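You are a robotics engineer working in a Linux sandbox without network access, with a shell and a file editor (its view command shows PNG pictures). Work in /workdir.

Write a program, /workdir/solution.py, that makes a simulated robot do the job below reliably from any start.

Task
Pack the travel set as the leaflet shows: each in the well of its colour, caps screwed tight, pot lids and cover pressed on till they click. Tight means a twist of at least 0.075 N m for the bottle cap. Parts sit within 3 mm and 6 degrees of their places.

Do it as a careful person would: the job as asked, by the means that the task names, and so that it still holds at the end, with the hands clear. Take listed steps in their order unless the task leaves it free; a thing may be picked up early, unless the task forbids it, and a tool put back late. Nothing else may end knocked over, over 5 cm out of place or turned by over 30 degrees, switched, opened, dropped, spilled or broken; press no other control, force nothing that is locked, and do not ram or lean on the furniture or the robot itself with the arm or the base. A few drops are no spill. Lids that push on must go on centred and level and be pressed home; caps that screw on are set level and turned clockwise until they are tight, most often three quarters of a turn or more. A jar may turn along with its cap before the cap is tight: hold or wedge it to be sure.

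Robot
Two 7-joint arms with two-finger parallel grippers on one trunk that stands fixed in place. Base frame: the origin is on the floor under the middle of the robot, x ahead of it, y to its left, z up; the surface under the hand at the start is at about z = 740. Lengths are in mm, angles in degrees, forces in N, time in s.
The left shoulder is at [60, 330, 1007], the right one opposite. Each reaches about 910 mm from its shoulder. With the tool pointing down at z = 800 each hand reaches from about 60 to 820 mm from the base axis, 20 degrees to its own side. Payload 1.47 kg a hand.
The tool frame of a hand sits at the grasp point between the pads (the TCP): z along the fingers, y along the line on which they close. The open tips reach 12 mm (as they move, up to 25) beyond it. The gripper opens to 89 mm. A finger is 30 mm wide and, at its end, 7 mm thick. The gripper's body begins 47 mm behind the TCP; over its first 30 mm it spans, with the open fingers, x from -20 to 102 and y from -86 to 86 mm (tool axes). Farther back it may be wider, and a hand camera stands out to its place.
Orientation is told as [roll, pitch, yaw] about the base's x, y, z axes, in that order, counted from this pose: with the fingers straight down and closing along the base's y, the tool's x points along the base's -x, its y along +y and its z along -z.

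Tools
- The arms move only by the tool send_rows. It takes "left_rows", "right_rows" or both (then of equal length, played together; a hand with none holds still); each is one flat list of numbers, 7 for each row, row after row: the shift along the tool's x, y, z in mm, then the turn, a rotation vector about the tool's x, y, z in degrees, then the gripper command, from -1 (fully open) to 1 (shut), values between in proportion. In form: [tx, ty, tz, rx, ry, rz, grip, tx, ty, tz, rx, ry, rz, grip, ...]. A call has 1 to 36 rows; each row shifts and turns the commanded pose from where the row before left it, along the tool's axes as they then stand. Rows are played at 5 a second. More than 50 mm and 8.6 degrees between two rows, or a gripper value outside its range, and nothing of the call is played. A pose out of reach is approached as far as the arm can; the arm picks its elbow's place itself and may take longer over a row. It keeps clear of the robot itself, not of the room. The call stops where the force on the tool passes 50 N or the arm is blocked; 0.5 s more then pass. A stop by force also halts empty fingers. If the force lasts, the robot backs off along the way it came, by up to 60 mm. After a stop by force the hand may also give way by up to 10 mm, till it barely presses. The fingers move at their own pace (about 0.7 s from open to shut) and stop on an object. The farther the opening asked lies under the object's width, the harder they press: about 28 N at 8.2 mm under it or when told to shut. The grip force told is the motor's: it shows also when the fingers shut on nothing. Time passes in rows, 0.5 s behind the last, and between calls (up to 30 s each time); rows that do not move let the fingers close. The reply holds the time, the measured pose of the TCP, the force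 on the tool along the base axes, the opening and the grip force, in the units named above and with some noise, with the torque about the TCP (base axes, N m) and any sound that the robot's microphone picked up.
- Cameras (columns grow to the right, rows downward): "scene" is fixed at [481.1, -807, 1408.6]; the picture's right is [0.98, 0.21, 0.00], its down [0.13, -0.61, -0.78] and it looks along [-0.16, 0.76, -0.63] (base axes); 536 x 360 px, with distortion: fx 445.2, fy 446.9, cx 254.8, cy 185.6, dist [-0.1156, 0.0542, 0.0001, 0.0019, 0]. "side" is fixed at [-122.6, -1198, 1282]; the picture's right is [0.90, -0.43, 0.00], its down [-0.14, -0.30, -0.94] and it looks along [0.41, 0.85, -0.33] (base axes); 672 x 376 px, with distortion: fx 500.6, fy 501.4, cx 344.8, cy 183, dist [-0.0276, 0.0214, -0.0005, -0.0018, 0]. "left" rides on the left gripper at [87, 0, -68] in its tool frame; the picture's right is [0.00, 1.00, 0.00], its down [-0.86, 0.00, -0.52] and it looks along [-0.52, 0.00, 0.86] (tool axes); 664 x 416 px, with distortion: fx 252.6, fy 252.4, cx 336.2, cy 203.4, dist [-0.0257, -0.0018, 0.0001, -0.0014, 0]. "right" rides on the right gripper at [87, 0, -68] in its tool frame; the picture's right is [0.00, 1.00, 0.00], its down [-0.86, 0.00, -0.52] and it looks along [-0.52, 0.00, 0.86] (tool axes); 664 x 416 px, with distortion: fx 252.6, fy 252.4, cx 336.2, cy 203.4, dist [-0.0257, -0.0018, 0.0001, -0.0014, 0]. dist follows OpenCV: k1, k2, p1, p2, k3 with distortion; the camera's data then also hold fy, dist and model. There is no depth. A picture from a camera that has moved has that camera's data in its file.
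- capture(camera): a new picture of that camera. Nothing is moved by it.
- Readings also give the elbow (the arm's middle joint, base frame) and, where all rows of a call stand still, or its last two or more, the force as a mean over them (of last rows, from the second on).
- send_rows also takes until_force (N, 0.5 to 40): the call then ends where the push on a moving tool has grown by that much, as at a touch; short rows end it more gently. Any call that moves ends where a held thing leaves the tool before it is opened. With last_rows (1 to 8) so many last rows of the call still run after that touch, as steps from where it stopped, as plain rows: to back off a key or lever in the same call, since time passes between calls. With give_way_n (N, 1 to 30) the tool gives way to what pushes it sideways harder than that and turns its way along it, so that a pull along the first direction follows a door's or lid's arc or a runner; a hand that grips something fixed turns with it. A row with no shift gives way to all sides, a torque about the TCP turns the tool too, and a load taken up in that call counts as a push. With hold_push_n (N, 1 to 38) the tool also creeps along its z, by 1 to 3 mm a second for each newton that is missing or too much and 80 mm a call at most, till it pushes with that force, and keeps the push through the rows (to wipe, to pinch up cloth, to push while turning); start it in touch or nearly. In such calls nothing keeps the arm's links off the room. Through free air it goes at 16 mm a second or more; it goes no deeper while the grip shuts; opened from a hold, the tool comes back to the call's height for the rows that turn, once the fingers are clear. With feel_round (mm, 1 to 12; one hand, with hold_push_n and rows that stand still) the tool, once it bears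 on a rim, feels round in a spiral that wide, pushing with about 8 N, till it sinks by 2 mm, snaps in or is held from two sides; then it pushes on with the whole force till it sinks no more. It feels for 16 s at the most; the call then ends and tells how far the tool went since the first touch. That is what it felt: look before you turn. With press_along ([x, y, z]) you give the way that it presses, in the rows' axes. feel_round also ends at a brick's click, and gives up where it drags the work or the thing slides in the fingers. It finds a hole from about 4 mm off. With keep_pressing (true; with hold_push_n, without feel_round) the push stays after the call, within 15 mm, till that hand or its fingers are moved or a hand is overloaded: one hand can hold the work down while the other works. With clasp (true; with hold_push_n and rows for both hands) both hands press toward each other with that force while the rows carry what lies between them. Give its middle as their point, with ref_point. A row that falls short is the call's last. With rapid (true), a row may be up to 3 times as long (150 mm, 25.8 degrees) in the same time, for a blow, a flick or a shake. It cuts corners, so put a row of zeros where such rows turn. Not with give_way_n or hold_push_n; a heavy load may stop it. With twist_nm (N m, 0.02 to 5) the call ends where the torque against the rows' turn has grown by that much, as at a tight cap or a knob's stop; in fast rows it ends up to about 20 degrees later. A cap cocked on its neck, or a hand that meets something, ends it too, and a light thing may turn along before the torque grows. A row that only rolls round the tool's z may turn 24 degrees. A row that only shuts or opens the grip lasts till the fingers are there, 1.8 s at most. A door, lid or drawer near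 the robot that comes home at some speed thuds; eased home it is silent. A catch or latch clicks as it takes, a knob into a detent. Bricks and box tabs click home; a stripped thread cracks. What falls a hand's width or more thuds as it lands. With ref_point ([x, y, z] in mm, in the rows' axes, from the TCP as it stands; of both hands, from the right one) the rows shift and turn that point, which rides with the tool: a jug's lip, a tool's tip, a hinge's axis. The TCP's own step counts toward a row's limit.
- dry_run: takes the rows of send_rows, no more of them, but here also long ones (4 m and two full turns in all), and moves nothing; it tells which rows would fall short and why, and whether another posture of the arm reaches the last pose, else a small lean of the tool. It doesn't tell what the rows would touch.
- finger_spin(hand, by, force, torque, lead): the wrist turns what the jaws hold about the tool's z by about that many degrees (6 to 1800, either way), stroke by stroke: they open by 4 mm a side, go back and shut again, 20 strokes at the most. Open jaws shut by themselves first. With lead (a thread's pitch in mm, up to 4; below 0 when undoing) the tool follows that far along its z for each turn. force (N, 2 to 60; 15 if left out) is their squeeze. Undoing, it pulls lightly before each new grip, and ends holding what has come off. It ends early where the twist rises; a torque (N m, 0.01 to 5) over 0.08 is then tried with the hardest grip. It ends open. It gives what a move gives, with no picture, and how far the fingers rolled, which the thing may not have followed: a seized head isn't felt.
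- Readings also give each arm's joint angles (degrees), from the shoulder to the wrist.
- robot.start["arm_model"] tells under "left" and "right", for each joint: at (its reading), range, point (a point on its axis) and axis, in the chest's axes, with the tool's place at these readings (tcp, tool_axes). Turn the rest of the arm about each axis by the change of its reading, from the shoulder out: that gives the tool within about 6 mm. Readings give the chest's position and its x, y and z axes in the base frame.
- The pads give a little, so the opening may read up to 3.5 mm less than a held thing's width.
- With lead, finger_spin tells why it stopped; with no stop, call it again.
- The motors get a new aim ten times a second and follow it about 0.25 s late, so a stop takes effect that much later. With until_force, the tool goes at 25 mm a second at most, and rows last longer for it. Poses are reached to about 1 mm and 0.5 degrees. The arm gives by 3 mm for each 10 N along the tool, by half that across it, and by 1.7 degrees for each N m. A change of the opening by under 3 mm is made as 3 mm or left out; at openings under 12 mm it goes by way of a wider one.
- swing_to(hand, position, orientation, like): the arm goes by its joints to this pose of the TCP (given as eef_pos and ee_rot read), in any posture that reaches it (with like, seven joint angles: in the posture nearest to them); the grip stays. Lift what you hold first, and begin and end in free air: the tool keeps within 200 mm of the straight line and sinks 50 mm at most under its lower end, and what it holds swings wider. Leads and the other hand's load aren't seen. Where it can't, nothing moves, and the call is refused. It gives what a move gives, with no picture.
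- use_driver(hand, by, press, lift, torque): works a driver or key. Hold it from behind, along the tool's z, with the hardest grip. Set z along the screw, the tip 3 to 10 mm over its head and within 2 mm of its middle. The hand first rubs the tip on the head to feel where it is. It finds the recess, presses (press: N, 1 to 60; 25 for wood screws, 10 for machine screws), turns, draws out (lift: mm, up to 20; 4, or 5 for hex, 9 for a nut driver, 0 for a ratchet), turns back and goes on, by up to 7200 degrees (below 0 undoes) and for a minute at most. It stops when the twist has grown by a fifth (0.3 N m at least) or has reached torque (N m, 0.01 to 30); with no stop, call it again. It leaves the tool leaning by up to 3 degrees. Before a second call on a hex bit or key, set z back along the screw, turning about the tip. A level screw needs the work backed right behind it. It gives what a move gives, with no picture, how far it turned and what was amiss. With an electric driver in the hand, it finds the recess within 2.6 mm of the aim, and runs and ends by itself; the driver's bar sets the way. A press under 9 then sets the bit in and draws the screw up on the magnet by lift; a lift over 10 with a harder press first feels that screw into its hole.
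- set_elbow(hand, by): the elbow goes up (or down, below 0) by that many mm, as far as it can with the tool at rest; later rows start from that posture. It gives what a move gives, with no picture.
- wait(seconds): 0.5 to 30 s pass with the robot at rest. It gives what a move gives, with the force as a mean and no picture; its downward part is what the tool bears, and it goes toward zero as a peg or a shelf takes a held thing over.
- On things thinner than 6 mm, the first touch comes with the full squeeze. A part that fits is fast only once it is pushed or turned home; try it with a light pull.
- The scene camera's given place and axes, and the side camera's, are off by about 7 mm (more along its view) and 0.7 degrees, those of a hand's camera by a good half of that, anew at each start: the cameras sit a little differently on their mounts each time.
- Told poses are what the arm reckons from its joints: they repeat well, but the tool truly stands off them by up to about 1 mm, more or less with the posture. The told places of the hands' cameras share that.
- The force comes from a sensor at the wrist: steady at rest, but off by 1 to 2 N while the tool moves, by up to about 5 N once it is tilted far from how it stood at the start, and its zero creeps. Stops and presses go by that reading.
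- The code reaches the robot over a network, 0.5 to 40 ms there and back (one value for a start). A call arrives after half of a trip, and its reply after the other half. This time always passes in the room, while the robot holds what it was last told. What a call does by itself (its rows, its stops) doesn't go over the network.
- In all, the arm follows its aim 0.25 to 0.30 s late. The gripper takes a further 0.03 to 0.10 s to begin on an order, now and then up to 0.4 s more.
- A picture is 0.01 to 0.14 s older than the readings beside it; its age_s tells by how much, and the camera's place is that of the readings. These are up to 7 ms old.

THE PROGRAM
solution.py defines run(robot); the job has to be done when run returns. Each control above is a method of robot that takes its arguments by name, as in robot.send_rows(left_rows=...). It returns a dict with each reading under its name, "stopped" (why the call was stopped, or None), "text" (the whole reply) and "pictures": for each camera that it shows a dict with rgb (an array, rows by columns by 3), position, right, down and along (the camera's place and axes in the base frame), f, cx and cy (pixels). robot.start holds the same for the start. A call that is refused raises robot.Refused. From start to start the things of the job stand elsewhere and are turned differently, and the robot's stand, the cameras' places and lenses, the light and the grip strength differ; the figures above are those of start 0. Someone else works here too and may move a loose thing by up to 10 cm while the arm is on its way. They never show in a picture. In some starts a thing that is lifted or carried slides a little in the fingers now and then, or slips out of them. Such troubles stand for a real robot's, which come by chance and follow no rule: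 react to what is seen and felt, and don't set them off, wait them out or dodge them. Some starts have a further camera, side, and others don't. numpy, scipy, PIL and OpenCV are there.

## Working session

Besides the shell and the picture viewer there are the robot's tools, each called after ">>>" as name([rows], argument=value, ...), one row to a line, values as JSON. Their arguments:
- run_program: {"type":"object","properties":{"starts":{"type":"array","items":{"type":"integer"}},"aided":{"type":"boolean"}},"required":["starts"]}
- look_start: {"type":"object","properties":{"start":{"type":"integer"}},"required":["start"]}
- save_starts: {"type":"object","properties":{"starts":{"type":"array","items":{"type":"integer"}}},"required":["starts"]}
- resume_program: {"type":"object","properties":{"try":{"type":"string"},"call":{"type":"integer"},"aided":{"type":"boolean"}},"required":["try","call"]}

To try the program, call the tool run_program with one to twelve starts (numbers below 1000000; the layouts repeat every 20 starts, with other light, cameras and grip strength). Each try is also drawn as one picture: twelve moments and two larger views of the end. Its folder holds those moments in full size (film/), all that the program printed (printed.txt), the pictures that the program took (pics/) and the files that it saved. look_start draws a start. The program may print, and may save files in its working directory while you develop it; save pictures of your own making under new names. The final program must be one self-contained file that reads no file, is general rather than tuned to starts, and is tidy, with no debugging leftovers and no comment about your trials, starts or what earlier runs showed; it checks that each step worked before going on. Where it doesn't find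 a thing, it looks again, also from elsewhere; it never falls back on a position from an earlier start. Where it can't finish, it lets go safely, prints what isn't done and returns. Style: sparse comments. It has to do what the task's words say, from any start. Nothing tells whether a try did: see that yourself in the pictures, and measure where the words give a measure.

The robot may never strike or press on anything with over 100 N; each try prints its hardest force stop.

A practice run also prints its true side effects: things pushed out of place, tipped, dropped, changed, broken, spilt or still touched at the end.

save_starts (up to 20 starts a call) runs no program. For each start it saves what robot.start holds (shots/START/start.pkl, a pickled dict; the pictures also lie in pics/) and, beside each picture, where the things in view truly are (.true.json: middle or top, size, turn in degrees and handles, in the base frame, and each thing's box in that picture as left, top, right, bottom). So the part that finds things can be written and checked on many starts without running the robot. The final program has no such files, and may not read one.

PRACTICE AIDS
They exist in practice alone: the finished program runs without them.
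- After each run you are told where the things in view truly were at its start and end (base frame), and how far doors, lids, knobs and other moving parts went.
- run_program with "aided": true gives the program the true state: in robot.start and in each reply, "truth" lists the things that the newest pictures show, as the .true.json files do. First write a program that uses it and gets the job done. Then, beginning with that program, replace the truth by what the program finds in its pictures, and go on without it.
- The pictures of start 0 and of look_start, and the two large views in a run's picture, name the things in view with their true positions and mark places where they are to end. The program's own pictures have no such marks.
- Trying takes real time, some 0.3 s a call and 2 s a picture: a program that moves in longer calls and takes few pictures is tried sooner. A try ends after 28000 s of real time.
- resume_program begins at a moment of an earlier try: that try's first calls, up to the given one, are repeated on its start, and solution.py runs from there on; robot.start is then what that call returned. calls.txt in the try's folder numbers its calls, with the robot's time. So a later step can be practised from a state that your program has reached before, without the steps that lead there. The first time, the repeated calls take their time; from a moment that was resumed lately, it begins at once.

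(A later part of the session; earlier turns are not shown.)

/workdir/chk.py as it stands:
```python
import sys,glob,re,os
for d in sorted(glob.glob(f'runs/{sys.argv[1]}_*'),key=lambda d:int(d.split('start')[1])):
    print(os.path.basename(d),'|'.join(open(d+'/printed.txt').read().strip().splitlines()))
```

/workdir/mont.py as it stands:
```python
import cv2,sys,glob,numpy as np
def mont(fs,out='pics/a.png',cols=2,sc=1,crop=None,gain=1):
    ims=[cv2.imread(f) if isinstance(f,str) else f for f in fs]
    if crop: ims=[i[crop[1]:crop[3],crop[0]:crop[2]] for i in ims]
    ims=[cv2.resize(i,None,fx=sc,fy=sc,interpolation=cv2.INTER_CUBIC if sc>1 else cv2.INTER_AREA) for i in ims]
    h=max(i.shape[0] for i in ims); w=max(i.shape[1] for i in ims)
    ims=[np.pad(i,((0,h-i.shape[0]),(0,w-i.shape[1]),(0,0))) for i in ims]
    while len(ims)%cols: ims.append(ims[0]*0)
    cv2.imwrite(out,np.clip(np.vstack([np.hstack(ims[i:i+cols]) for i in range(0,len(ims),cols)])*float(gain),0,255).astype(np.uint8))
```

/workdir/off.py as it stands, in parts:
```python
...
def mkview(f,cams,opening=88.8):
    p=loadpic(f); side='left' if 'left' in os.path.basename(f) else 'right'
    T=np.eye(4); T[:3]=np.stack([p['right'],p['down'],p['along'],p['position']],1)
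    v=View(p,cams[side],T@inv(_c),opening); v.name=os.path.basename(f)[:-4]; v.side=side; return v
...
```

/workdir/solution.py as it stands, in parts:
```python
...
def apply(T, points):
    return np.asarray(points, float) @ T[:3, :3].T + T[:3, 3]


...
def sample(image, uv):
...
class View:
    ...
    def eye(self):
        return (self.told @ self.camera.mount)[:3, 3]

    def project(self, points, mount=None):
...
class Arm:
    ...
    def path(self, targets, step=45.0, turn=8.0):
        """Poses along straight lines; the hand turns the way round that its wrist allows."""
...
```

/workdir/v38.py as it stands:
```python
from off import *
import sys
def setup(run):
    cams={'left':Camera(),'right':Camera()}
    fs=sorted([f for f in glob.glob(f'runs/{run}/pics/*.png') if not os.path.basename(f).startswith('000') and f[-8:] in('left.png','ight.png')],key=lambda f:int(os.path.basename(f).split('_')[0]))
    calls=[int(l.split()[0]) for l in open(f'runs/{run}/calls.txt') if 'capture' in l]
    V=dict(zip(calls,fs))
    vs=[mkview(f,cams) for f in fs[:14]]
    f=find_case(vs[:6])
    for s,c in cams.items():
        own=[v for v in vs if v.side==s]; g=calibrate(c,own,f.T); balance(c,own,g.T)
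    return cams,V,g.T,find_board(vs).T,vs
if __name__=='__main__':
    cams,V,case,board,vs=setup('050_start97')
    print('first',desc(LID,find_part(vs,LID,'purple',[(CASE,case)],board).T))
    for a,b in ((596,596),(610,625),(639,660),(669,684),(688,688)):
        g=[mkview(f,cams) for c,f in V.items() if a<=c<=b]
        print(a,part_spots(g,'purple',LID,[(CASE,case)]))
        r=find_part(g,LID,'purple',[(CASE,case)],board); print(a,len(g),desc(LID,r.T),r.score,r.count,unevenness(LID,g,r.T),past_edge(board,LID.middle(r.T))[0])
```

```bash
cd /workdir && cmp solution.py bak/final_055.py && cat > v47.py <<'EOF'
import sys,glob,os,cv2,numpy as np
from mont import mont
from v38 import *
ims=[]
for d in sorted(glob.glob(f'runs/{sys.argv[1]}_*')):
    run=os.path.basename(d); cams,V,case,board,vs=setup(run); c=apply(case,(0,0,30))
    def crop(v):
        n=np.stack(np.meshgrid(np.arange(-150,150,1.),np.arange(-50,50,1.)),-1); P=apply(case,np.dstack([n,np.full(n.shape[:2],30.)]))
        return sample(v.raw,v.project(P))[:,:,::-1].copy(),sample(v.free,v.project(P)).mean()
    late=[mkview(f,cams) for f in list(V.values())[-14:]]
    def top(v): return crop(v)[1]*5-norm(v.eye[:2]-c[:2])/150-(v.eye[2]<960)*9
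    a,b=crop(max(vs,key=top))[0],crop(max(late,key=top))[0]
    im=np.hstack([a,b]); cv2.putText(im,run[9:],(2,14),0,.5,(0,255,255)); ims.append(im)
mont(ims,'pics/a.png',2,gain=1.2)
EOF
python v47.py 055
```

```text
(no output)
```

View /workdir/pics/a.png

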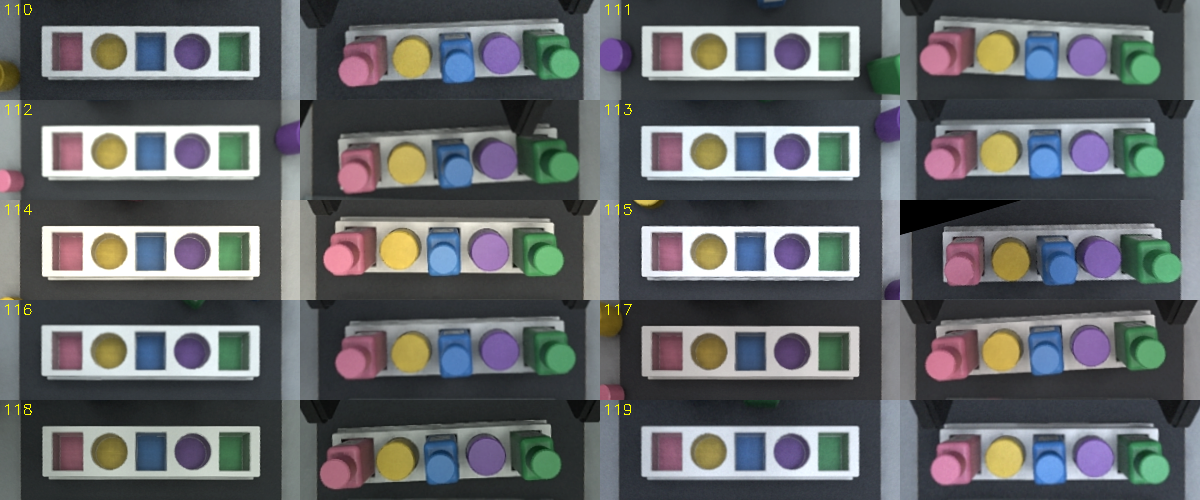

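```bash
cd /workdir && cmp solution.py bak/final_055.py && echo same && wc -l solution.py && python -m py_compile solution.py && echo compiles
```

```text
same
1796 solution.py
compiles
```

>>> run_program(starts=[120,121,122,123,124,125,126,127,128,129])

```text
start 120: the program ran to its end; ended at 803 s after 536 calls; force stops 0; side effects: none; picture: runs/056_start120/film.png
truly, at the start (base frame, mm): travel case middle [409.0, -116.0, 758.0], turned -90.0 degrees; travel bottle middle [452.0, -349.0, 774.0], turned 74.0 degrees; cream pot middle [314.0, 3.0, 763.0], turned -113.0 degrees; travel bottle middle [330.0, -56.0, 780.0], turned -90.0 degrees; cream pot middle [316.0, -196.0, 763.0], turned -33.0 degrees; travel bottle middle [329.0, -116.0, 780.0], turned -90.0 degrees; bottle cap middle [344.0, 100.0, 748.0], turned -47.0 degrees; pot lid middle [246.0, 89.0, 746.0], turned 144.0 degrees; bottle cap middle [255.0, -347.0, 748.0], turned 33.0 degrees; pot lid middle [243.0, 8.0, 752.0], turned 105.0 degrees; bottle cap middle [266.0, -175.0, 754.0], turned -90.0 degrees; case cover middle [496.0, -117.0, 786.0], turned -90.0 degrees; travel leaflet middle [693.0, -18.0, 873.0], turned -92.0 degrees; black work board middle [384.0, -116.0, 743.0], turned -90.0 degrees
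truly, at the end (base frame, mm): travel case middle [409.0, -108.0, 758.0], turned -92.0 degrees; travel bottle middle [412.0, -22.0, 786.0], turned 86.0 degrees; cream pot middle [410.0, -65.0, 769.0], turned -145.0 degrees; travel bottle middle [409.0, -108.0, 786.0], turned -94.0 degrees; cream pot middle [407.0, -151.0, 769.0], turned -18.0 degrees; travel bottle middle [406.0, -194.0, 786.0], turned -94.0 degrees; bottle cap middle [412.0, -22.0, 817.0], turned -92.0 degrees; pot lid middle [410.0, -65.0, 786.0], turned 96.0 degrees; bottle cap middle [409.0, -108.0, 817.0], turned 119.0 degrees; pot lid middle [407.0, -151.0, 786.0], turned 73.0 degrees; bottle cap middle [406.0, -194.0, 817.0], turned -15.0 degrees; case cover middle [409.0, -108.0, 792.0], turned -92.0 degrees; yellow t-shirt middle [332.0, -602.0, 763.0], its own corners (two of the hem, then the upper outer ends) [[243.0, -622.0, 742.0], [313.0, -681.0, 755.0], [388.0, -690.0, 751.0], [297.0, -501.0, 741.0]], the middle of its top edge [439.0, -635.0, 754.0], 24% lying open; folded white t-shirt middle [568.0, -614.0, 770.0], turned -89.0 degrees; folded teal t-shirt middle [575.0, -608.0, 750.0], turned -91.0 degrees
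The set is packed.

start 121: the program ran to its end; ended at 850 s after 567 calls; force stops 0; side effects: none; picture: runs/056_start121/film.png
truly, at the start (base frame, mm): travel case middle [403.0, -65.0, 758.0], turned -90.0 degrees; travel bottle middle [298.0, -187.0, 780.0], turned -151.0 degrees; cream pot middle [420.0, 95.0, 761.0], turned -34.0 degrees; travel bottle middle [323.0, -5.0, 780.0], turned -90.0 degrees; cream pot middle [302.0, -262.0, 757.0], turned -62.0 degrees; travel bottle middle [417.0, -277.0, 774.0], turned -121.0 degrees; bottle cap middle [256.0, -42.0, 754.0], turned -105.0 degrees; pot lid middle [333.0, 96.0, 750.0], turned -23.0 degrees; bottle cap middle [265.0, -128.0, 754.0], turned 126.0 degrees; pot lid middle [258.0, 113.0, 746.0], turned 10.0 degrees; bottle cap middle [240.0, -283.0, 748.0], turned -25.0 degrees; case cover middle [490.0, -65.0, 786.0], turned -90.0 degrees; black work board middle [378.0, -65.0, 743.0], turned -90.0 degrees; travel leaflet middle [685.0, -98.0, 873.0], turned -82.0 degrees; yellow t-shirt middle [332.0, -552.0, 763.0], its own corners (two of the hem, then the upper outer ends) [[243.0, -572.0, 742.0], [313.0, -631.0, 755.0], [388.0, -640.0, 751.0], [297.0, -451.0, 741.0]], the middle of its top edge [439.0, -585.0, 754.0], 24% lying open
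truly, at the end (base frame, mm): travel case middle [401.0, -61.0, 758.0], turned -93.0 degrees; travel bottle middle [406.0, 25.0, 786.0], turned -96.0 degrees; cream pot middle [403.0, -18.0, 769.0], turned -100.0 degrees; travel bottle middle [401.0, -61.0, 786.0], turned -96.0 degrees; cream pot middle [398.0, -103.0, 769.0], turned 7.0 degrees; travel bottle middle [396.0, -147.0, 786.0], turned -96.0 degrees; bottle cap middle [406.0, 25.0, 817.0], turned -80.0 degrees; pot lid middle [403.0, -18.0, 786.0], turned 5.0 degrees; bottle cap middle [401.0, -61.0, 817.0], turned 169.0 degrees; pot lid middle [398.0, -103.0, 786.0], turned -9.0 degrees; bottle cap middle [396.0, -147.0, 817.0], turned -41.0 degrees; case cover middle [401.0, -61.0, 792.0], turned -93.0 degrees; yellow t-shirt middle [332.0, -552.0, 763.0], its own corners (two of the hem, then the upper outer ends) [[243.0, -572.0, 742.0], [313.0, -631.0, 755.0], [388.0, -640.0, 751.0], [297.0, -451.0, 741.0]], the middle of its top edge [439.0, -585.0, 754.0], 24% lying open; folded white t-shirt middle [568.0, -564.0, 770.0], turned -89.0 degrees; folded teal t-shirt middle [574.0, -558.0, 750.0], turned -91.0 degrees
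The set is packed.

start 122: the program ran to its end; ended at 893 s after 595 calls; force stops 0; side effects: none; picture: runs/056_start122/film.png
truly, at the start (base frame, mm): travel case middle [403.0, 35.0, 758.0], turned -90.0 degrees; travel bottle middle [279.0, -18.0, 780.0], turned -57.0 degrees; cream pot middle [234.0, 233.0, 757.0], turned 177.0 degrees; travel bottle middle [323.0, 95.0, 780.0], turned -90.0 degrees; cream pot middle [421.0, -199.0, 757.0], turned -25.0 degrees; travel bottle middle [323.0, 35.0, 780.0], turned -90.0 degrees; bottle cap middle [263.0, -157.0, 748.0], turned -79.0 degrees; pot lid middle [234.0, 82.0, 752.0], turned 159.0 degrees; bottle cap middle [260.0, -85.0, 754.0], turned -90.0 degrees; pot lid middle [459.0, 270.0, 746.0], turned 178.0 degrees; bottle cap middle [285.0, 247.0, 748.0], turned -67.0 degrees; case cover middle [497.0, 80.0, 775.0], turned 84.0 degrees; black work board middle [378.0, 35.0, 743.0], turned -90.0 degrees; travel leaflet middle [696.0, 13.0, 873.0], turned -88.0 degrees; yellow t-shirt middle [332.0, -452.0, 763.0], its own corners (two of the hem, then the upper outer ends) [[243.0, -472.0, 742.0], [313.0, -531.0, 755.0], [387.0, -540.0, 751.0], [297.0, -351.0, 741.0]], the middle of its top edge [439.0, -485.0, 754.0], 24% lying open
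truly, at the end (base frame, mm): travel case middle [399.0, 38.0, 758.0], turned -94.0 degrees; travel bottle middle [404.0, 124.0, 786.0], turned -96.0 degrees; cream pot middle [401.0, 82.0, 769.0], turned -173.0 degrees; travel bottle middle [399.0, 38.0, 786.0], turned -96.0 degrees; cream pot middle [396.0, -4.0, 769.0], turned 45.0 degrees; travel bottle middle [393.0, -48.0, 786.0], turned -96.0 degrees; bottle cap middle [404.0, 124.0, 817.0], turned -36.0 degrees; pot lid middle [401.0, 82.0, 786.0], turned 126.0 degrees; bottle cap middle [399.0, 38.0, 817.0], turned -45.0 degrees; pot lid middle [396.0, -4.0, 786.0], turned 98.0 degrees; bottle cap middle [393.0, -48.0, 817.0], turned -20.0 degrees; case cover middle [399.0, 38.0, 792.0], turned 86.0 degrees; yellow t-shirt middle [332.0, -452.0, 763.0], its own corners (two of the hem, then the upper outer ends) [[243.0, -472.0, 742.0], [313.0, -531.0, 755.0], [387.0, -540.0, 751.0], [297.0, -351.0, 741.0]], the middle of its top edge [439.0, -485.0, 754.0], 24% lying open; folded white t-shirt middle [568.0, -464.0, 770.0], turned -89.0 degrees; folded teal t-shirt middle [574.0, -458.0, 750.0], turned -91.0 degrees
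The set is packed.

start 123: the program ran to its end; ended at 838 s after 556 calls; force stops 0; side effects: none; picture: runs/056_start123/film.png
truly, at the start (base frame, mm): travel case middle [455.0, -41.0, 758.0], turned -95.0 degrees; travel bottle middle [370.0, -93.0, 780.0], turned -95.0 degrees; cream pot middle [374.0, 213.0, 757.0], turned 3.0 degrees; travel bottle middle [383.0, -228.0, 774.0], turned 43.0 degrees; cream pot middle [379.0, -156.0, 763.0], turned -95.0 degrees; travel bottle middle [372.0, -6.0, 780.0], turned 9.0 degrees; bottle cap middle [425.0, 209.0, 748.0], turned 1.0 degrees; pot lid middle [498.0, 158.0, 746.0], turned -160.0 degrees; bottle cap middle [289.0, -103.0, 754.0], turned -152.0 degrees; pot lid middle [297.0, 111.0, 751.0], turned 92.0 degrees; bottle cap middle [281.0, -206.0, 748.0], turned -64.0 degrees; case cover middle [542.0, -49.0, 786.0], turned -95.0 degrees; black work board middle [430.0, -38.0, 743.0], turned -95.0 degrees; travel leaflet middle [760.0, -69.0, 873.0], turned -107.0 degrees; yellow t-shirt middle [382.0, -502.0, 763.0], its own corners (two of the hem, then the upper outer ends) [[293.0, -522.0, 742.0], [363.0, -581.0, 755.0], [437.0, -590.0, 751.0], [347.0, -401.0, 741.0]], the middle of its top edge [489.0, -535.0, 754.0], 24% lying open
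truly, at the end (base frame, mm): travel case middle [454.0, -39.0, 758.0], turned -97.0 degrees; travel bottle middle [465.0, 46.0, 786.0], turned -99.0 degrees; cream pot middle [459.0, 3.0, 769.0], turned -80.0 degrees; travel bottle middle [454.0, -39.0, 786.0], turned 81.0 degrees; cream pot middle [448.0, -82.0, 769.0], turned -43.0 degrees; travel bottle middle [444.0, -125.0, 786.0], turned 81.0 degrees; bottle cap middle [465.0, 46.0, 817.0], turned -84.0 degrees; pot lid middle [459.0, 3.0, 786.0], turned 118.0 degrees; bottle cap middle [454.0, -39.0, 817.0], turned -113.0 degrees; pot lid middle [448.0, -82.0, 786.0], turned 29.0 degrees; bottle cap middle [444.0, -125.0, 817.0], turned -22.0 degrees; case cover middle [454.0, -39.0, 792.0], turned -97.0 degrees; yellow t-shirt middle [382.0, -502.0, 763.0], its own corners (two of the hem, then the upper outer ends) [[293.0, -522.0, 742.0], [363.0, -581.0, 755.0], [437.0, -590.0, 751.0], [347.0, -401.0, 741.0]], the middle of its top edge [489.0, -535.0, 754.0], 24% lying open
The set is packed.

start 124: the program ran to its end; ended at 874 s after 592 calls; force stops 0; side effects: none; picture: runs/056_start124/film.png
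truly, at the start (base frame, mm): travel case middle [453.0, -15.0, 758.0], turned -90.0 degrees; travel bottle middle [360.0, -116.0, 780.0], turned -12.0 degrees; cream pot middle [361.0, 208.0, 757.0], turned 84.0 degrees; travel bottle middle [381.0, 7.0, 780.0], turned 101.0 degrees; cream pot middle [464.0, -176.0, 761.0], turned -150.0 degrees; travel bottle middle [428.0, -263.0, 774.0], turned -53.0 degrees; bottle cap middle [466.0, 132.0, 754.0], turned 49.0 degrees; pot lid middle [293.0, 13.0, 752.0], turned -114.0 degrees; bottle cap middle [310.0, -135.0, 754.0], turned -90.0 degrees; pot lid middle [278.0, 136.0, 749.0], turned 174.0 degrees; bottle cap middle [276.0, -79.0, 752.0], turned -122.0 degrees; case cover middle [540.0, -15.0, 786.0], turned -90.0 degrees; black work board middle [428.0, -15.0, 743.0], turned -90.0 degrees; travel leaflet middle [728.0, -105.0, 873.0], turned -93.0 degrees
truly, at the end (base frame, mm): travel case middle [457.0, -12.0, 758.0], turned -93.0 degrees; travel bottle middle [461.0, 74.0, 786.0], turned -95.0 degrees; cream pot middle [458.0, 31.0, 769.0], turned 5.0 degrees; travel bottle middle [457.0, -12.0, 786.0], turned 85.0 degrees; cream pot middle [454.0, -55.0, 769.0], turned -81.0 degrees; travel bottle middle [453.0, -98.0, 786.0], turned -95.0 degrees; bottle cap middle [461.0, 74.0, 817.0], turned -148.0 degrees; pot lid middle [458.0, 31.0, 786.0], turned -148.0 degrees; bottle cap middle [457.0, -12.0, 817.0], turned -44.0 degrees; pot lid middle [454.0, -55.0, 786.0], turned -66.0 degrees; bottle cap middle [453.0, -98.0, 817.0], turned -82.0 degrees; case cover middle [457.0, -12.0, 792.0], turned -93.0 degrees; yellow t-shirt middle [382.0, -502.0, 763.0], its own corners (two of the hem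, then the upper outer ends) [[293.0, -522.0, 742.0], [363.0, -581.0, 755.0], [437.0, -590.0, 751.0], [347.0, -401.0, 741.0]], the middle of its top edge [489.0, -535.0, 754.0], 24% lying open; folded white t-shirt middle [618.0, -514.0, 770.0], turned -89.0 degrees; folded teal t-shirt middle [624.0, -509.0, 750.0], turned -91.0 degrees
The set is packed.

start 125: the program ran to its end; ended at 837 s after 606 calls; force stops 0; side effects: none; picture: runs/056_start125/film.png
truly, at the start (base frame, mm): travel case middle [453.0, -115.0, 758.0], turned -90.0 degrees; travel bottle middle [358.0, -329.0, 774.0], turned 98.0 degrees; cream pot middle [342.0, 97.0, 757.0], turned -135.0 degrees; travel bottle middle [377.0, -179.0, 780.0], turned -139.0 degrees; cream pot middle [477.0, -367.0, 757.0], turned 154.0 degrees; travel bottle middle [373.0, -115.0, 780.0], turned -90.0 degrees; bottle cap middle [369.0, 19.0, 754.0], turned -35.0 degrees; pot lid middle [301.0, -155.0, 752.0], turned 151.0 degrees; bottle cap middle [284.0, -245.0, 754.0], turned -117.0 degrees; pot lid middle [310.0, -55.0, 752.0], turned -90.0 degrees; bottle cap middle [381.0, -43.0, 754.0], turned -61.0 degrees; case cover middle [565.0, -161.0, 775.0], turned -83.0 degrees; black work board middle [428.0, -115.0, 743.0], turned -90.0 degrees; travel leaflet middle [749.0, -176.0, 873.0], turned -86.0 degrees
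truly, at the end (base frame, mm): travel case middle [455.0, -115.0, 758.0], turned -90.0 degrees; travel bottle middle [455.0, -29.0, 786.0], turned 87.0 degrees; cream pot middle [342.0, 97.0, 757.0], turned -135.0 degrees; travel bottle middle [454.0, -114.0, 786.0], turned -90.0 degrees; cream pot middle [477.0, -367.0, 757.0], turned 154.0 degrees; travel bottle middle [454.0, -200.0, 786.0], turned -90.0 degrees; bottle cap middle [455.0, -29.0, 817.0], turned 10.0 degrees; pot lid middle [301.0, -154.0, 752.0], turned 151.0 degrees; bottle cap middle [497.0, -150.0, 758.0], turned -99.0 degrees; pot lid middle [311.0, -54.0, 752.0], turned -90.0 degrees; bottle cap middle [382.0, -42.0, 754.0], turned -61.0 degrees; case cover middle [566.0, -161.0, 775.0], turned -83.0 degrees; yellow t-shirt middle [382.0, -602.0, 763.0], its own corners (two of the hem, then the upper outer ends) [[293.0, -622.0, 742.0], [363.0, -681.0, 755.0], [438.0, -690.0, 751.0], [347.0, -501.0, 741.0]], the middle of its top edge [489.0, -635.0, 754.0], 24% lying open; folded white t-shirt middle [618.0, -614.0, 770.0], turned -89.0 degrees; folded teal t-shirt middle [625.0, -608.0, 750.0], turned -91.0 degrees
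the green bottle slid in the fingers
the blue cap slipped out of the fingers
no hand can get there
no hand can get there
no hand can get there
no hand can get there
no hand can get there
no hand can get there
no hand can get there
no hand can get there
gave up on the blue cap
Not done: blue cap, green cap, yellow pot, purple pot, yellow lid, purple lid, cover

start 126: the program ran to its end; ended at 838 s after 583 calls; force stops 0; side effects: none; picture: runs/056_start126/film.png
truly, at the start (base frame, mm): travel case middle [403.0, -65.0, 758.0], turned -90.0 degrees; travel bottle middle [367.0, -258.0, 774.0], turned 112.0 degrees; cream pot middle [328.0, 70.0, 763.0], turned -117.0 degrees; travel bottle middle [309.0, -131.0, 780.0], turned 93.0 degrees; cream pot middle [431.0, -214.0, 763.0], turned 12.0 degrees; travel bottle middle [323.0, -65.0, 780.0], turned -90.0 degrees; bottle cap middle [296.0, 151.0, 748.0], turned -170.0 degrees; pot lid middle [237.0, -94.0, 752.0], turned 150.0 degrees; bottle cap middle [259.0, -197.0, 754.0], turned -111.0 degrees; pot lid middle [260.0, -5.0, 752.0], turned -90.0 degrees; bottle cap middle [249.0, 143.0, 748.0], turned -60.0 degrees; case cover middle [490.0, -65.0, 786.0], turned -90.0 degrees; black work board middle [378.0, -65.0, 743.0], turned -90.0 degrees; travel leaflet middle [640.0, -12.0, 873.0], turned -89.0 degrees; yellow t-shirt middle [332.0, -552.0, 763.0], its own corners (two of the hem, then the upper outer ends) [[243.0, -572.0, 742.0], [313.0, -631.0, 755.0], [388.0, -640.0, 751.0], [297.0, -451.0, 741.0]], the middle of its top edge [439.0, -585.0, 754.0], 24% lying open
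truly, at the end (base frame, mm): travel case middle [406.0, -74.0, 758.0], turned -90.0 degrees; travel bottle middle [406.0, 12.0, 786.0], turned 88.0 degrees; cream pot middle [406.0, -32.0, 769.0], turned -117.0 degrees; travel bottle middle [406.0, -74.0, 786.0], turned 88.0 degrees; cream pot middle [406.0, -118.0, 769.0], turned 12.0 degrees; travel bottle middle [405.0, -160.0, 786.0], turned -93.0 degrees; bottle cap middle [406.0, 12.0, 817.0], turned 120.0 degrees; pot lid middle [406.0, -32.0, 786.0], turned 179.0 degrees; bottle cap middle [406.0, -74.0, 817.0], turned -127.0 degrees; pot lid middle [406.0, -118.0, 786.0], turned -58.0 degrees; bottle cap middle [405.0, -160.0, 817.0], turned -107.0 degrees; case cover middle [406.0, -74.0, 792.0], turned -90.0 degrees; yellow t-shirt middle [332.0, -552.0, 763.0], its own corners (two of the hem, then the upper outer ends) [[243.0, -572.0, 742.0], [313.0, -631.0, 755.0], [388.0, -640.0, 751.0], [297.0, -451.0, 741.0]], the middle of its top edge [439.0, -585.0, 754.0], 24% lying open; folded white t-shirt middle [568.0, -564.0, 770.0], turned -89.0 degrees; folded teal t-shirt middle [574.0, -558.0, 750.0], turned -91.0 degrees
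the fingers missed the pink cap
The set is packed.

start 127: the program ran to its end; ended at 792 s after 532 calls; force stops 0; side effects: none; picture: runs/056_start127/film.png
truly, at the start (base frame, mm): travel case middle [405.0, 69.0, 758.0], turned -86.0 degrees; travel bottle middle [315.0, -14.0, 780.0], turned -169.0 degrees; cream pot middle [247.0, 182.0, 763.0], turned 83.0 degrees; travel bottle middle [323.0, 95.0, 780.0], turned -90.0 degrees; cream pot middle [393.0, -149.0, 757.0], turned 157.0 degrees; travel bottle middle [323.0, 35.0, 780.0], turned -90.0 degrees; bottle cap middle [259.0, -64.0, 754.0], turned 96.0 degrees; pot lid middle [248.0, 247.0, 746.0], turned -10.0 degrees; bottle cap middle [245.0, -201.0, 748.0], turned -36.0 degrees; pot lid middle [237.0, 102.0, 752.0], turned 33.0 degrees; bottle cap middle [357.0, 241.0, 748.0], turned -61.0 degrees; case cover middle [490.0, 35.0, 786.0], turned -90.0 degrees; travel leaflet middle [696.0, -49.0, 873.0], turned -78.0 degrees; black work board middle [378.0, 35.0, 743.0], turned -90.0 degrees
truly, at the end (base frame, mm): travel case middle [404.0, 62.0, 758.0], turned -86.0 degrees; travel bottle middle [399.0, 148.0, 786.0], turned -89.0 degrees; cream pot middle [401.0, 105.0, 769.0], turned 102.0 degrees; travel bottle middle [404.0, 62.0, 786.0], turned -89.0 degrees; cream pot middle [407.0, 20.0, 769.0], turned -111.0 degrees; travel bottle middle [409.0, -23.0, 786.0], turned -89.0 degrees; bottle cap middle [399.0, 148.0, 817.0], turned 128.0 degrees; pot lid middle [401.0, 105.0, 786.0], turned 10.0 degrees; bottle cap middle [404.0, 62.0, 817.0], turned -47.0 degrees; pot lid middle [407.0, 20.0, 786.0], turned -8.0 degrees; bottle cap middle [409.0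, -23.0, 817.0], turned -134.0 degrees; case cover middle [404.0, 62.0, 792.0], turned -86.0 degrees; yellow t-shirt middle [332.0, -452.0, 763.0], its own corners (two of the hem, then the upper outer ends) [[243.0, -472.0, 742.0], [313.0, -531.0, 755.0], [387.0, -540.0, 751.0], [297.0, -351.0, 741.0]], the middle of its top edge [439.0, -485.0, 754.0], 24% lying open; folded white t-shirt middle [568.0, -464.0, 770.0], turned -89.0 degrees; folded teal t-shirt middle [574.0, -459.0, 750.0], turned -91.0 degrees
The set is packed.

start 128: the program ran to its end; ended at 891 s after 589 calls; force stops 0; side effects: none; picture: runs/056_start128/film.png
truly, at the start (base frame, mm): travel case middle [453.0, -65.0, 758.0], turned -90.0 degrees; travel bottle middle [496.0, -286.0, 774.0], turned 93.0 degrees; cream pot middle [355.0, 12.0, 763.0], turned -76.0 degrees; travel bottle middle [341.0, -112.0, 780.0], turned 81.0 degrees; cream pot middle [343.0, -202.0, 763.0], turned 111.0 degrees; travel bottle middle [400.0, -279.0, 774.0], turned 34.0 degrees; bottle cap middle [289.0, -283.0, 748.0], turned -179.0 degrees; pot lid middle [313.0, 146.0, 746.0], turned -21.0 degrees; bottle cap middle [294.0, -187.0, 754.0], turned 93.0 degrees; pot lid middle [302.0, -16.0, 752.0], turned 87.0 degrees; bottle cap middle [444.0, 142.0, 748.0], turned -112.0 degrees; case cover middle [562.0, -33.0, 775.0], turned 91.0 degrees; black work board middle [428.0, -65.0, 743.0], turned -90.0 degrees; travel leaflet middle [767.0, -61.0, 873.0], turned -84.0 degrees; yellow t-shirt middle [382.0, -552.0, 763.0], its own corners (two of the hem, then the upper outer ends) [[293.0, -572.0, 742.0], [363.0, -631.0, 755.0], [438.0, -640.0, 751.0], [347.0,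 -451.0, 741.0]], the middle of its top edge [489.0, -585.0, 754.0], 24% lying open
truly, at the end (base frame, mm): travel case middle [457.0, -65.0, 758.0], turned -92.0 degrees; travel bottle middle [460.0, 21.0, 786.0], turned 86.0 degrees; cream pot middle [458.0, -22.0, 769.0], turned -121.0 degrees; travel bottle middle [457.0, -65.0, 786.0], turned 86.0 degrees; cream pot middle [455.0, -109.0, 769.0], turned 168.0 degrees; travel bottle middle [454.0, -151.0, 786.0], turned 86.0 degrees; bottle cap middle [460.0, 21.0, 817.0], turned 162.0 degrees; pot lid middle [458.0, -22.0, 786.0], turned -83.0 degrees; bottle cap middle [457.0, -65.0, 817.0], turned 167.0 degrees; pot lid middle [455.0, -109.0, 786.0], turned 131.0 degrees; bottle cap middle [454.0, -151.0, 817.0], turned -171.0 degrees; case cover middle [457.0, -65.0, 792.0], turned 88.0 degrees; yellow t-shirt middle [382.0, -552.0, 763.0], its own corners (two of the hem, then the upper outer ends) [[293.0, -572.0, 742.0], [363.0, -631.0, 755.0], [438.0, -640.0, 751.0], [347.0, -451.0, 741.0]], the middle of its top edge [489.0, -585.0, 754.0], 24% lying open; folded white t-shirt middle [618.0, -564.0, 770.0], turned -89.0 degrees; folded teal t-shirt middle [624.0, -558.0, 750.0], turned -91.0 degrees
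The set is packed.

start 129: the program ran to its end; ended at 899 s after 628 calls; force stops 0; side effects: none; picture: runs/056_start129/film.png
truly, at the start (base frame, mm): travel case middle [466.0, 44.0, 758.0], turned -90.0 degrees; travel bottle middle [373.0, -75.0, 780.0], turned -90.0 degrees; cream pot middle [344.0, 124.0, 763.0], turned 35.0 degrees; travel bottle middle [319.0, -138.0, 780.0], turned -175.0 degrees; cream pot middle [479.0, -172.0, 762.0], turned -176.0 degrees; travel bottle middle [378.0, 19.0, 780.0], turned -48.0 degrees; bottle cap middle [287.0, 178.0, 748.0], turned -89.0 degrees; pot lid middle [310.0, -15.0, 752.0], turned -90.0 degrees; bottle cap middle [311.0, -250.0, 748.0], turned -5.0 degrees; pot lid middle [310.0, 45.0, 752.0], turned -90.0 degrees; bottle cap middle [310.0, -75.0, 754.0], turned -90.0 degrees; case cover middle [540.0, -15.0, 786.0], turned -90.0 degrees; black work board middle [428.0, -15.0, 743.0], turned -90.0 degrees; travel leaflet middle [733.0, -72.0, 873.0], turned -84.0 degrees; yellow t-shirt middle [382.0, -502.0, 763.0], its own corners (two of the hem, then the upper outer ends) [[293.0, -522.0, 742.0], [363.0, -581.0, 755.0], [437.0, -590.0, 751.0], [347.0, -401.0, 741.0]], the middle of its top edge [489.0, -535.0, 754.0], 24% lying open
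truly, at the end (base frame, mm): travel case middle [469.0, 31.0, 758.0], turned -93.0 degrees; travel bottle middle [474.0, 117.0, 786.0], turned -95.0 degrees; cream pot middle [471.0, 73.0, 769.0], turned -13.0 degrees; travel bottle middle [469.0, 31.0, 786.0], turned -95.0 degrees; cream pot middle [466.0, -13.0, 769.0], turned -104.0 degrees; travel bottle middle [464.0, -55.0, 786.0], turned -95.0 degrees; bottle cap middle [474.0, 117.0, 817.0], turned -148.0 degrees; pot lid middle [471.0, 73.0, 786.0], turned -49.0 degrees; bottle cap middle [469.0, 31.0, 817.0], turned 71.0 degrees; pot lid middle [466.0, -13.0, 786.0], turned -124.0 degrees; bottle cap middle [464.0, -55.0, 817.0], turned -45.0 degrees; case cover middle [469.0, 31.0, 792.0], turned -93.0 degrees; yellow t-shirt middle [382.0, -502.0, 763.0], its own corners (two of the hem, then the upper outer ends) [[293.0, -522.0, 742.0], [363.0, -581.0, 755.0], [437.0, -590.0, 751.0], [347.0, -401.0, 741.0]], the middle of its top edge [489.0, -535.0, 754.0], 24% lying open; folded white t-shirt middle [618.0, -514.0, 770.0], turned -89.0 degrees; folded teal t-shirt middle [624.0, -508.0, 750.0], turned -91.0 degrees
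the purple lid slid in the fingers
The set is packed.
```

```bash
cd /workdir && ls runs/056_start125 runs/056_start125/film | head -40 && ls runs/056_start125/pics | tail -12 && ls src && wc -l src/* && cat build.py && cat dev.py
```

```text
runs/056_start125:
calls.txt
film
film.png
pics
printed.txt
solution.py

runs/056_start125/film:
00_0s.png
01_44s.png
02_73s.png
03_109s.png
04_137s.png
05_200s.png
06_252s.png
07_366s.png
08_463s.png
09_642s.png
10_751s.png
11_837s.png
631_right.json
631_right.png
635_right.json
635_right.png
638_right.json
638_right.png
641_right.json
641_right.png
644_right.json
644_right.png
647_right.json
647_right.png
a_geo.py
b_vision.py
c_arm.py
d_job.py
  105 src/a_geo.py
  709 src/b_vision.py
  218 src/c_arm.py
  764 src/d_job.py
 1796 total
import glob,sys
src=''.join(open(f).read() for f in sorted(glob.glob('src/[a-y]_*.py')))
open('lib.py','w').write(src)
if len(sys.argv)>1:
    open('solution.py','w').write(src+''.join('\n\n'+open(f).read() for f in sys.argv[1:] if f!='final'))
np.set_printoptions(suppress=True)
import sys as _sys, time as _time
_L=open('log.txt','w'); _N=[0,0.0]
def _log(*a): print(f"[{_N[0]} {_N[1]:.0f}s]",*a,file=_L,flush=True)
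def _d(sh,T): return f"{sh.middle(T).round(1)} y{yaw_of(T):.1f} t{leaning(T):.1f}"
_fit=fit
def fit(shape,colour,views,T,*a,**k):
    f=_fit(shape,colour,views,T,*a,**k); who=_sys._getframe(1).f_code.co_name
    if who in ('<listcomp>','<genexpr>'): who=_sys._getframe(2).f_code.co_name
    if who not in ('find_part','settle','<lambda>','find_cover','in_fingers','fallen','find_loose','likeliest','likeness','search_cover'):
        ax=k.get('axes'); d=shape.middle(f.T)-shape.middle(T); r=turn_of(f.T@inv(T))
        if ax is not None: d=d@ax[:3,:3]; r=r@ax[:3,:3]
        _log('   fit',who,colour or '',shape.name,len(views),_d(shape,f.T),'d',d.round(1),r.round(1),f"s{f.score:.2f} n{f.count}")
    return f
def _wrap(cls,name,post):
    o=getattr(cls,name)
    def w(self,*a,**k):
        r=o(self,*a,**k); post(self,r,*a); return r
    setattr(cls,name,w)
_wrap(Arm,'feel',lambda s,r,*a:_log('   feel',_sys._getframe(2).f_code.co_name,s.side,s.at[:3,3].round(1),f"left {r:.1f}",'off',apply(inv(a[0]),s.at[:3,3])[:2].round(1),s.force))
_wrap(Arm,'take',lambda s,r,*a:_log('   take',s.part,s.side,f"w{s.width} yaw {yaw_of(s.at@FLIP):.0f} pitch {np.degrees(np.arcsin(s.at[2,0])):.0f} j7 {s.wrist}",s.part.shape.middle(s.in_hand).round(1)))
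_inf=Job.in_fingers
def _i2(arm,view):
    r=_inf(arm,view); (lambda:None)(); _c=lambda:0
    if _sys._getframe(1).f_code.co_name=='check_hold':
        b=arm.seen_in_hand; c=np.vstack(arm.part.shape.pieces); _log('   HOLD',arm.part,f"slid {norm(apply(r.T,c)-apply(b.T,c),axis=1).max():.1f} s{b.score:.2f}>{r.score:.2f}")
    return r
Job.in_fingers=staticmethod(_i2)
def _near(p):
    tr=[t for t in _TR.get('now') or [] if t['name'].endswith(p.shape.name)]
    if p.T is None or not tr: return ''
    t=min(tr,key=lambda t:norm(p.shape.middle(p.T)-t['centre'])); return f"true {t['centre']} t{t['tilt']}"
_wrap(Job,'search',lambda s,r,p,*a:_log('   found',p,'stage',p.stage,None if p.T is None else _d(p.shape,p.T),_near(p)))
_ti=Trouble.__init__
def _t(self,*a): _log('TROUBLE',*a); _ti(self,*a)
Trouble.__init__=_t
_pack=Job.pack
def _p(self,part): _log('PACK',part); return _pack(self,part)
Job.pack=_p
import pickle as _pk
_look=Arm.look; _JOB=[]; _ji=Job.__init__
def _j(self,r): _JOB.append(self); _ji(self,r)
Job.__init__=_j
_LK=open('looks.pkl','wb')
def _lk(self):
    v=_look(self); J=_JOB[0]
    _pk.dump(dict(call=_N[0],side=self.side,told=v.told,hand=self.at,width=self.width,mount=self.camera.mount,white=self.camera.white,case=J.case,board=J.board,
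      parts=[(p.shape.name,p.colour,p.well,p.T,p.stage) for p in J.parts+[J.cover]],held=str(self.part),in_hand=self.in_hand,truth=_TR.get('now'),who=_sys._getframe(1).f_code.co_name),_LK); _LK.flush()
    return v
Arm.look=_lk
_TR={'last':{}}
def _truth(o,n):
    tr=o.get('truth')
    if not tr or not _JOB: return
    tr=tr['things'] if isinstance(tr,dict) else tr
    _TR['now']=tr
    for a in _JOB[0].arms:
        if a.part and n=='capture' and a.side in o['pictures']:
            c=a.part.shape.middle(a.at@a.in_hand); ts=[t for t in tr if t['name'].endswith(a.part.shape.name)]
            if ts:
                t=min(ts,key=lambda t:norm(c-t['centre'])); _log('   TRUE held',a.part,'off',((t['centre']-c)@a.at[:3,:3]).round(1),'tilt',t['tilt'],'est',round(leaning(a.at@a.in_hand)))
    if n=='capture':
        for t in tr:
            if 'centre' not in t or t['name'].split()[-1] not in ('cap','lid','pot','bottle','cover','case'): continue
            seen=_TR['last'].setdefault(t['name'],[])
            if _N[0]>50 and t['centre'][2]<800 and all(norm(np.subtract(t['centre'],c))>6 for c in seen) and not any(a.part and norm(a.part.shape.middle(a.at@a.in_hand)-t['centre'])<8 for a in _JOB[0].arms) and (abs(apply(inv(_JOB[0].case),t['centre'])[1])>8 or 'case' in t['name']):
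                _log('   TRUE new',t['name'],t['centre'],'tilt',t['tilt'])
            seen.append(t['centre'])
class _Proxy:
    def __init__(s,r): s.r=r; s.start=r.start; s.Refused=r.Refused; s.f=open('calls_full.txt','w')
    def __getattr__(s,n):
        def call(**k):
            o=getattr(s.r,n)(**k); _N[0]+=1; _N[1]=o.get('clock',_N[1])
            side='left' if 'left_rows' in k or k.get('camera')=='left' else 'right'
            fr=_sys._getframe(1); names=[]
            while fr and len(names)<4: names.append(fr.f_code.co_name); fr=fr.f_back
            heard=[l for l in o['text'].splitlines() if l.startswith('heard')]
            if n=='dry_run':
                line=o['text'][:200]
                if 'short' in line: _log('   dry',side,names[2],line[line.find('('):])
            elif n=='capture': line=''
            else: line=f"{o[side+'_eef_pos']} {o[side+'_ee_rot']} F{o[side+'_contact_force']} M{o[side+'_moment']} w{o[side+'_grip_width']} f{o[side+'_finger_force']} j{o[side+'_joint angles']} {o['stopped'] or ''} {heard or ''}"
            print(_N[0],n,side,'<'.join(names[1:]),line,file=s.f,flush=True)
            _truth(o,n)
            if heard: _log('   ',heard,names[1:])
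            if o['stopped'] and 'until_force' not in k: _log('   stop',names[1:],o['stopped'][:150],o[side+'_moment'])
            return o
        return call
_run=run
def run(robot):
    _run(_Proxy(robot)); _log('END')
```

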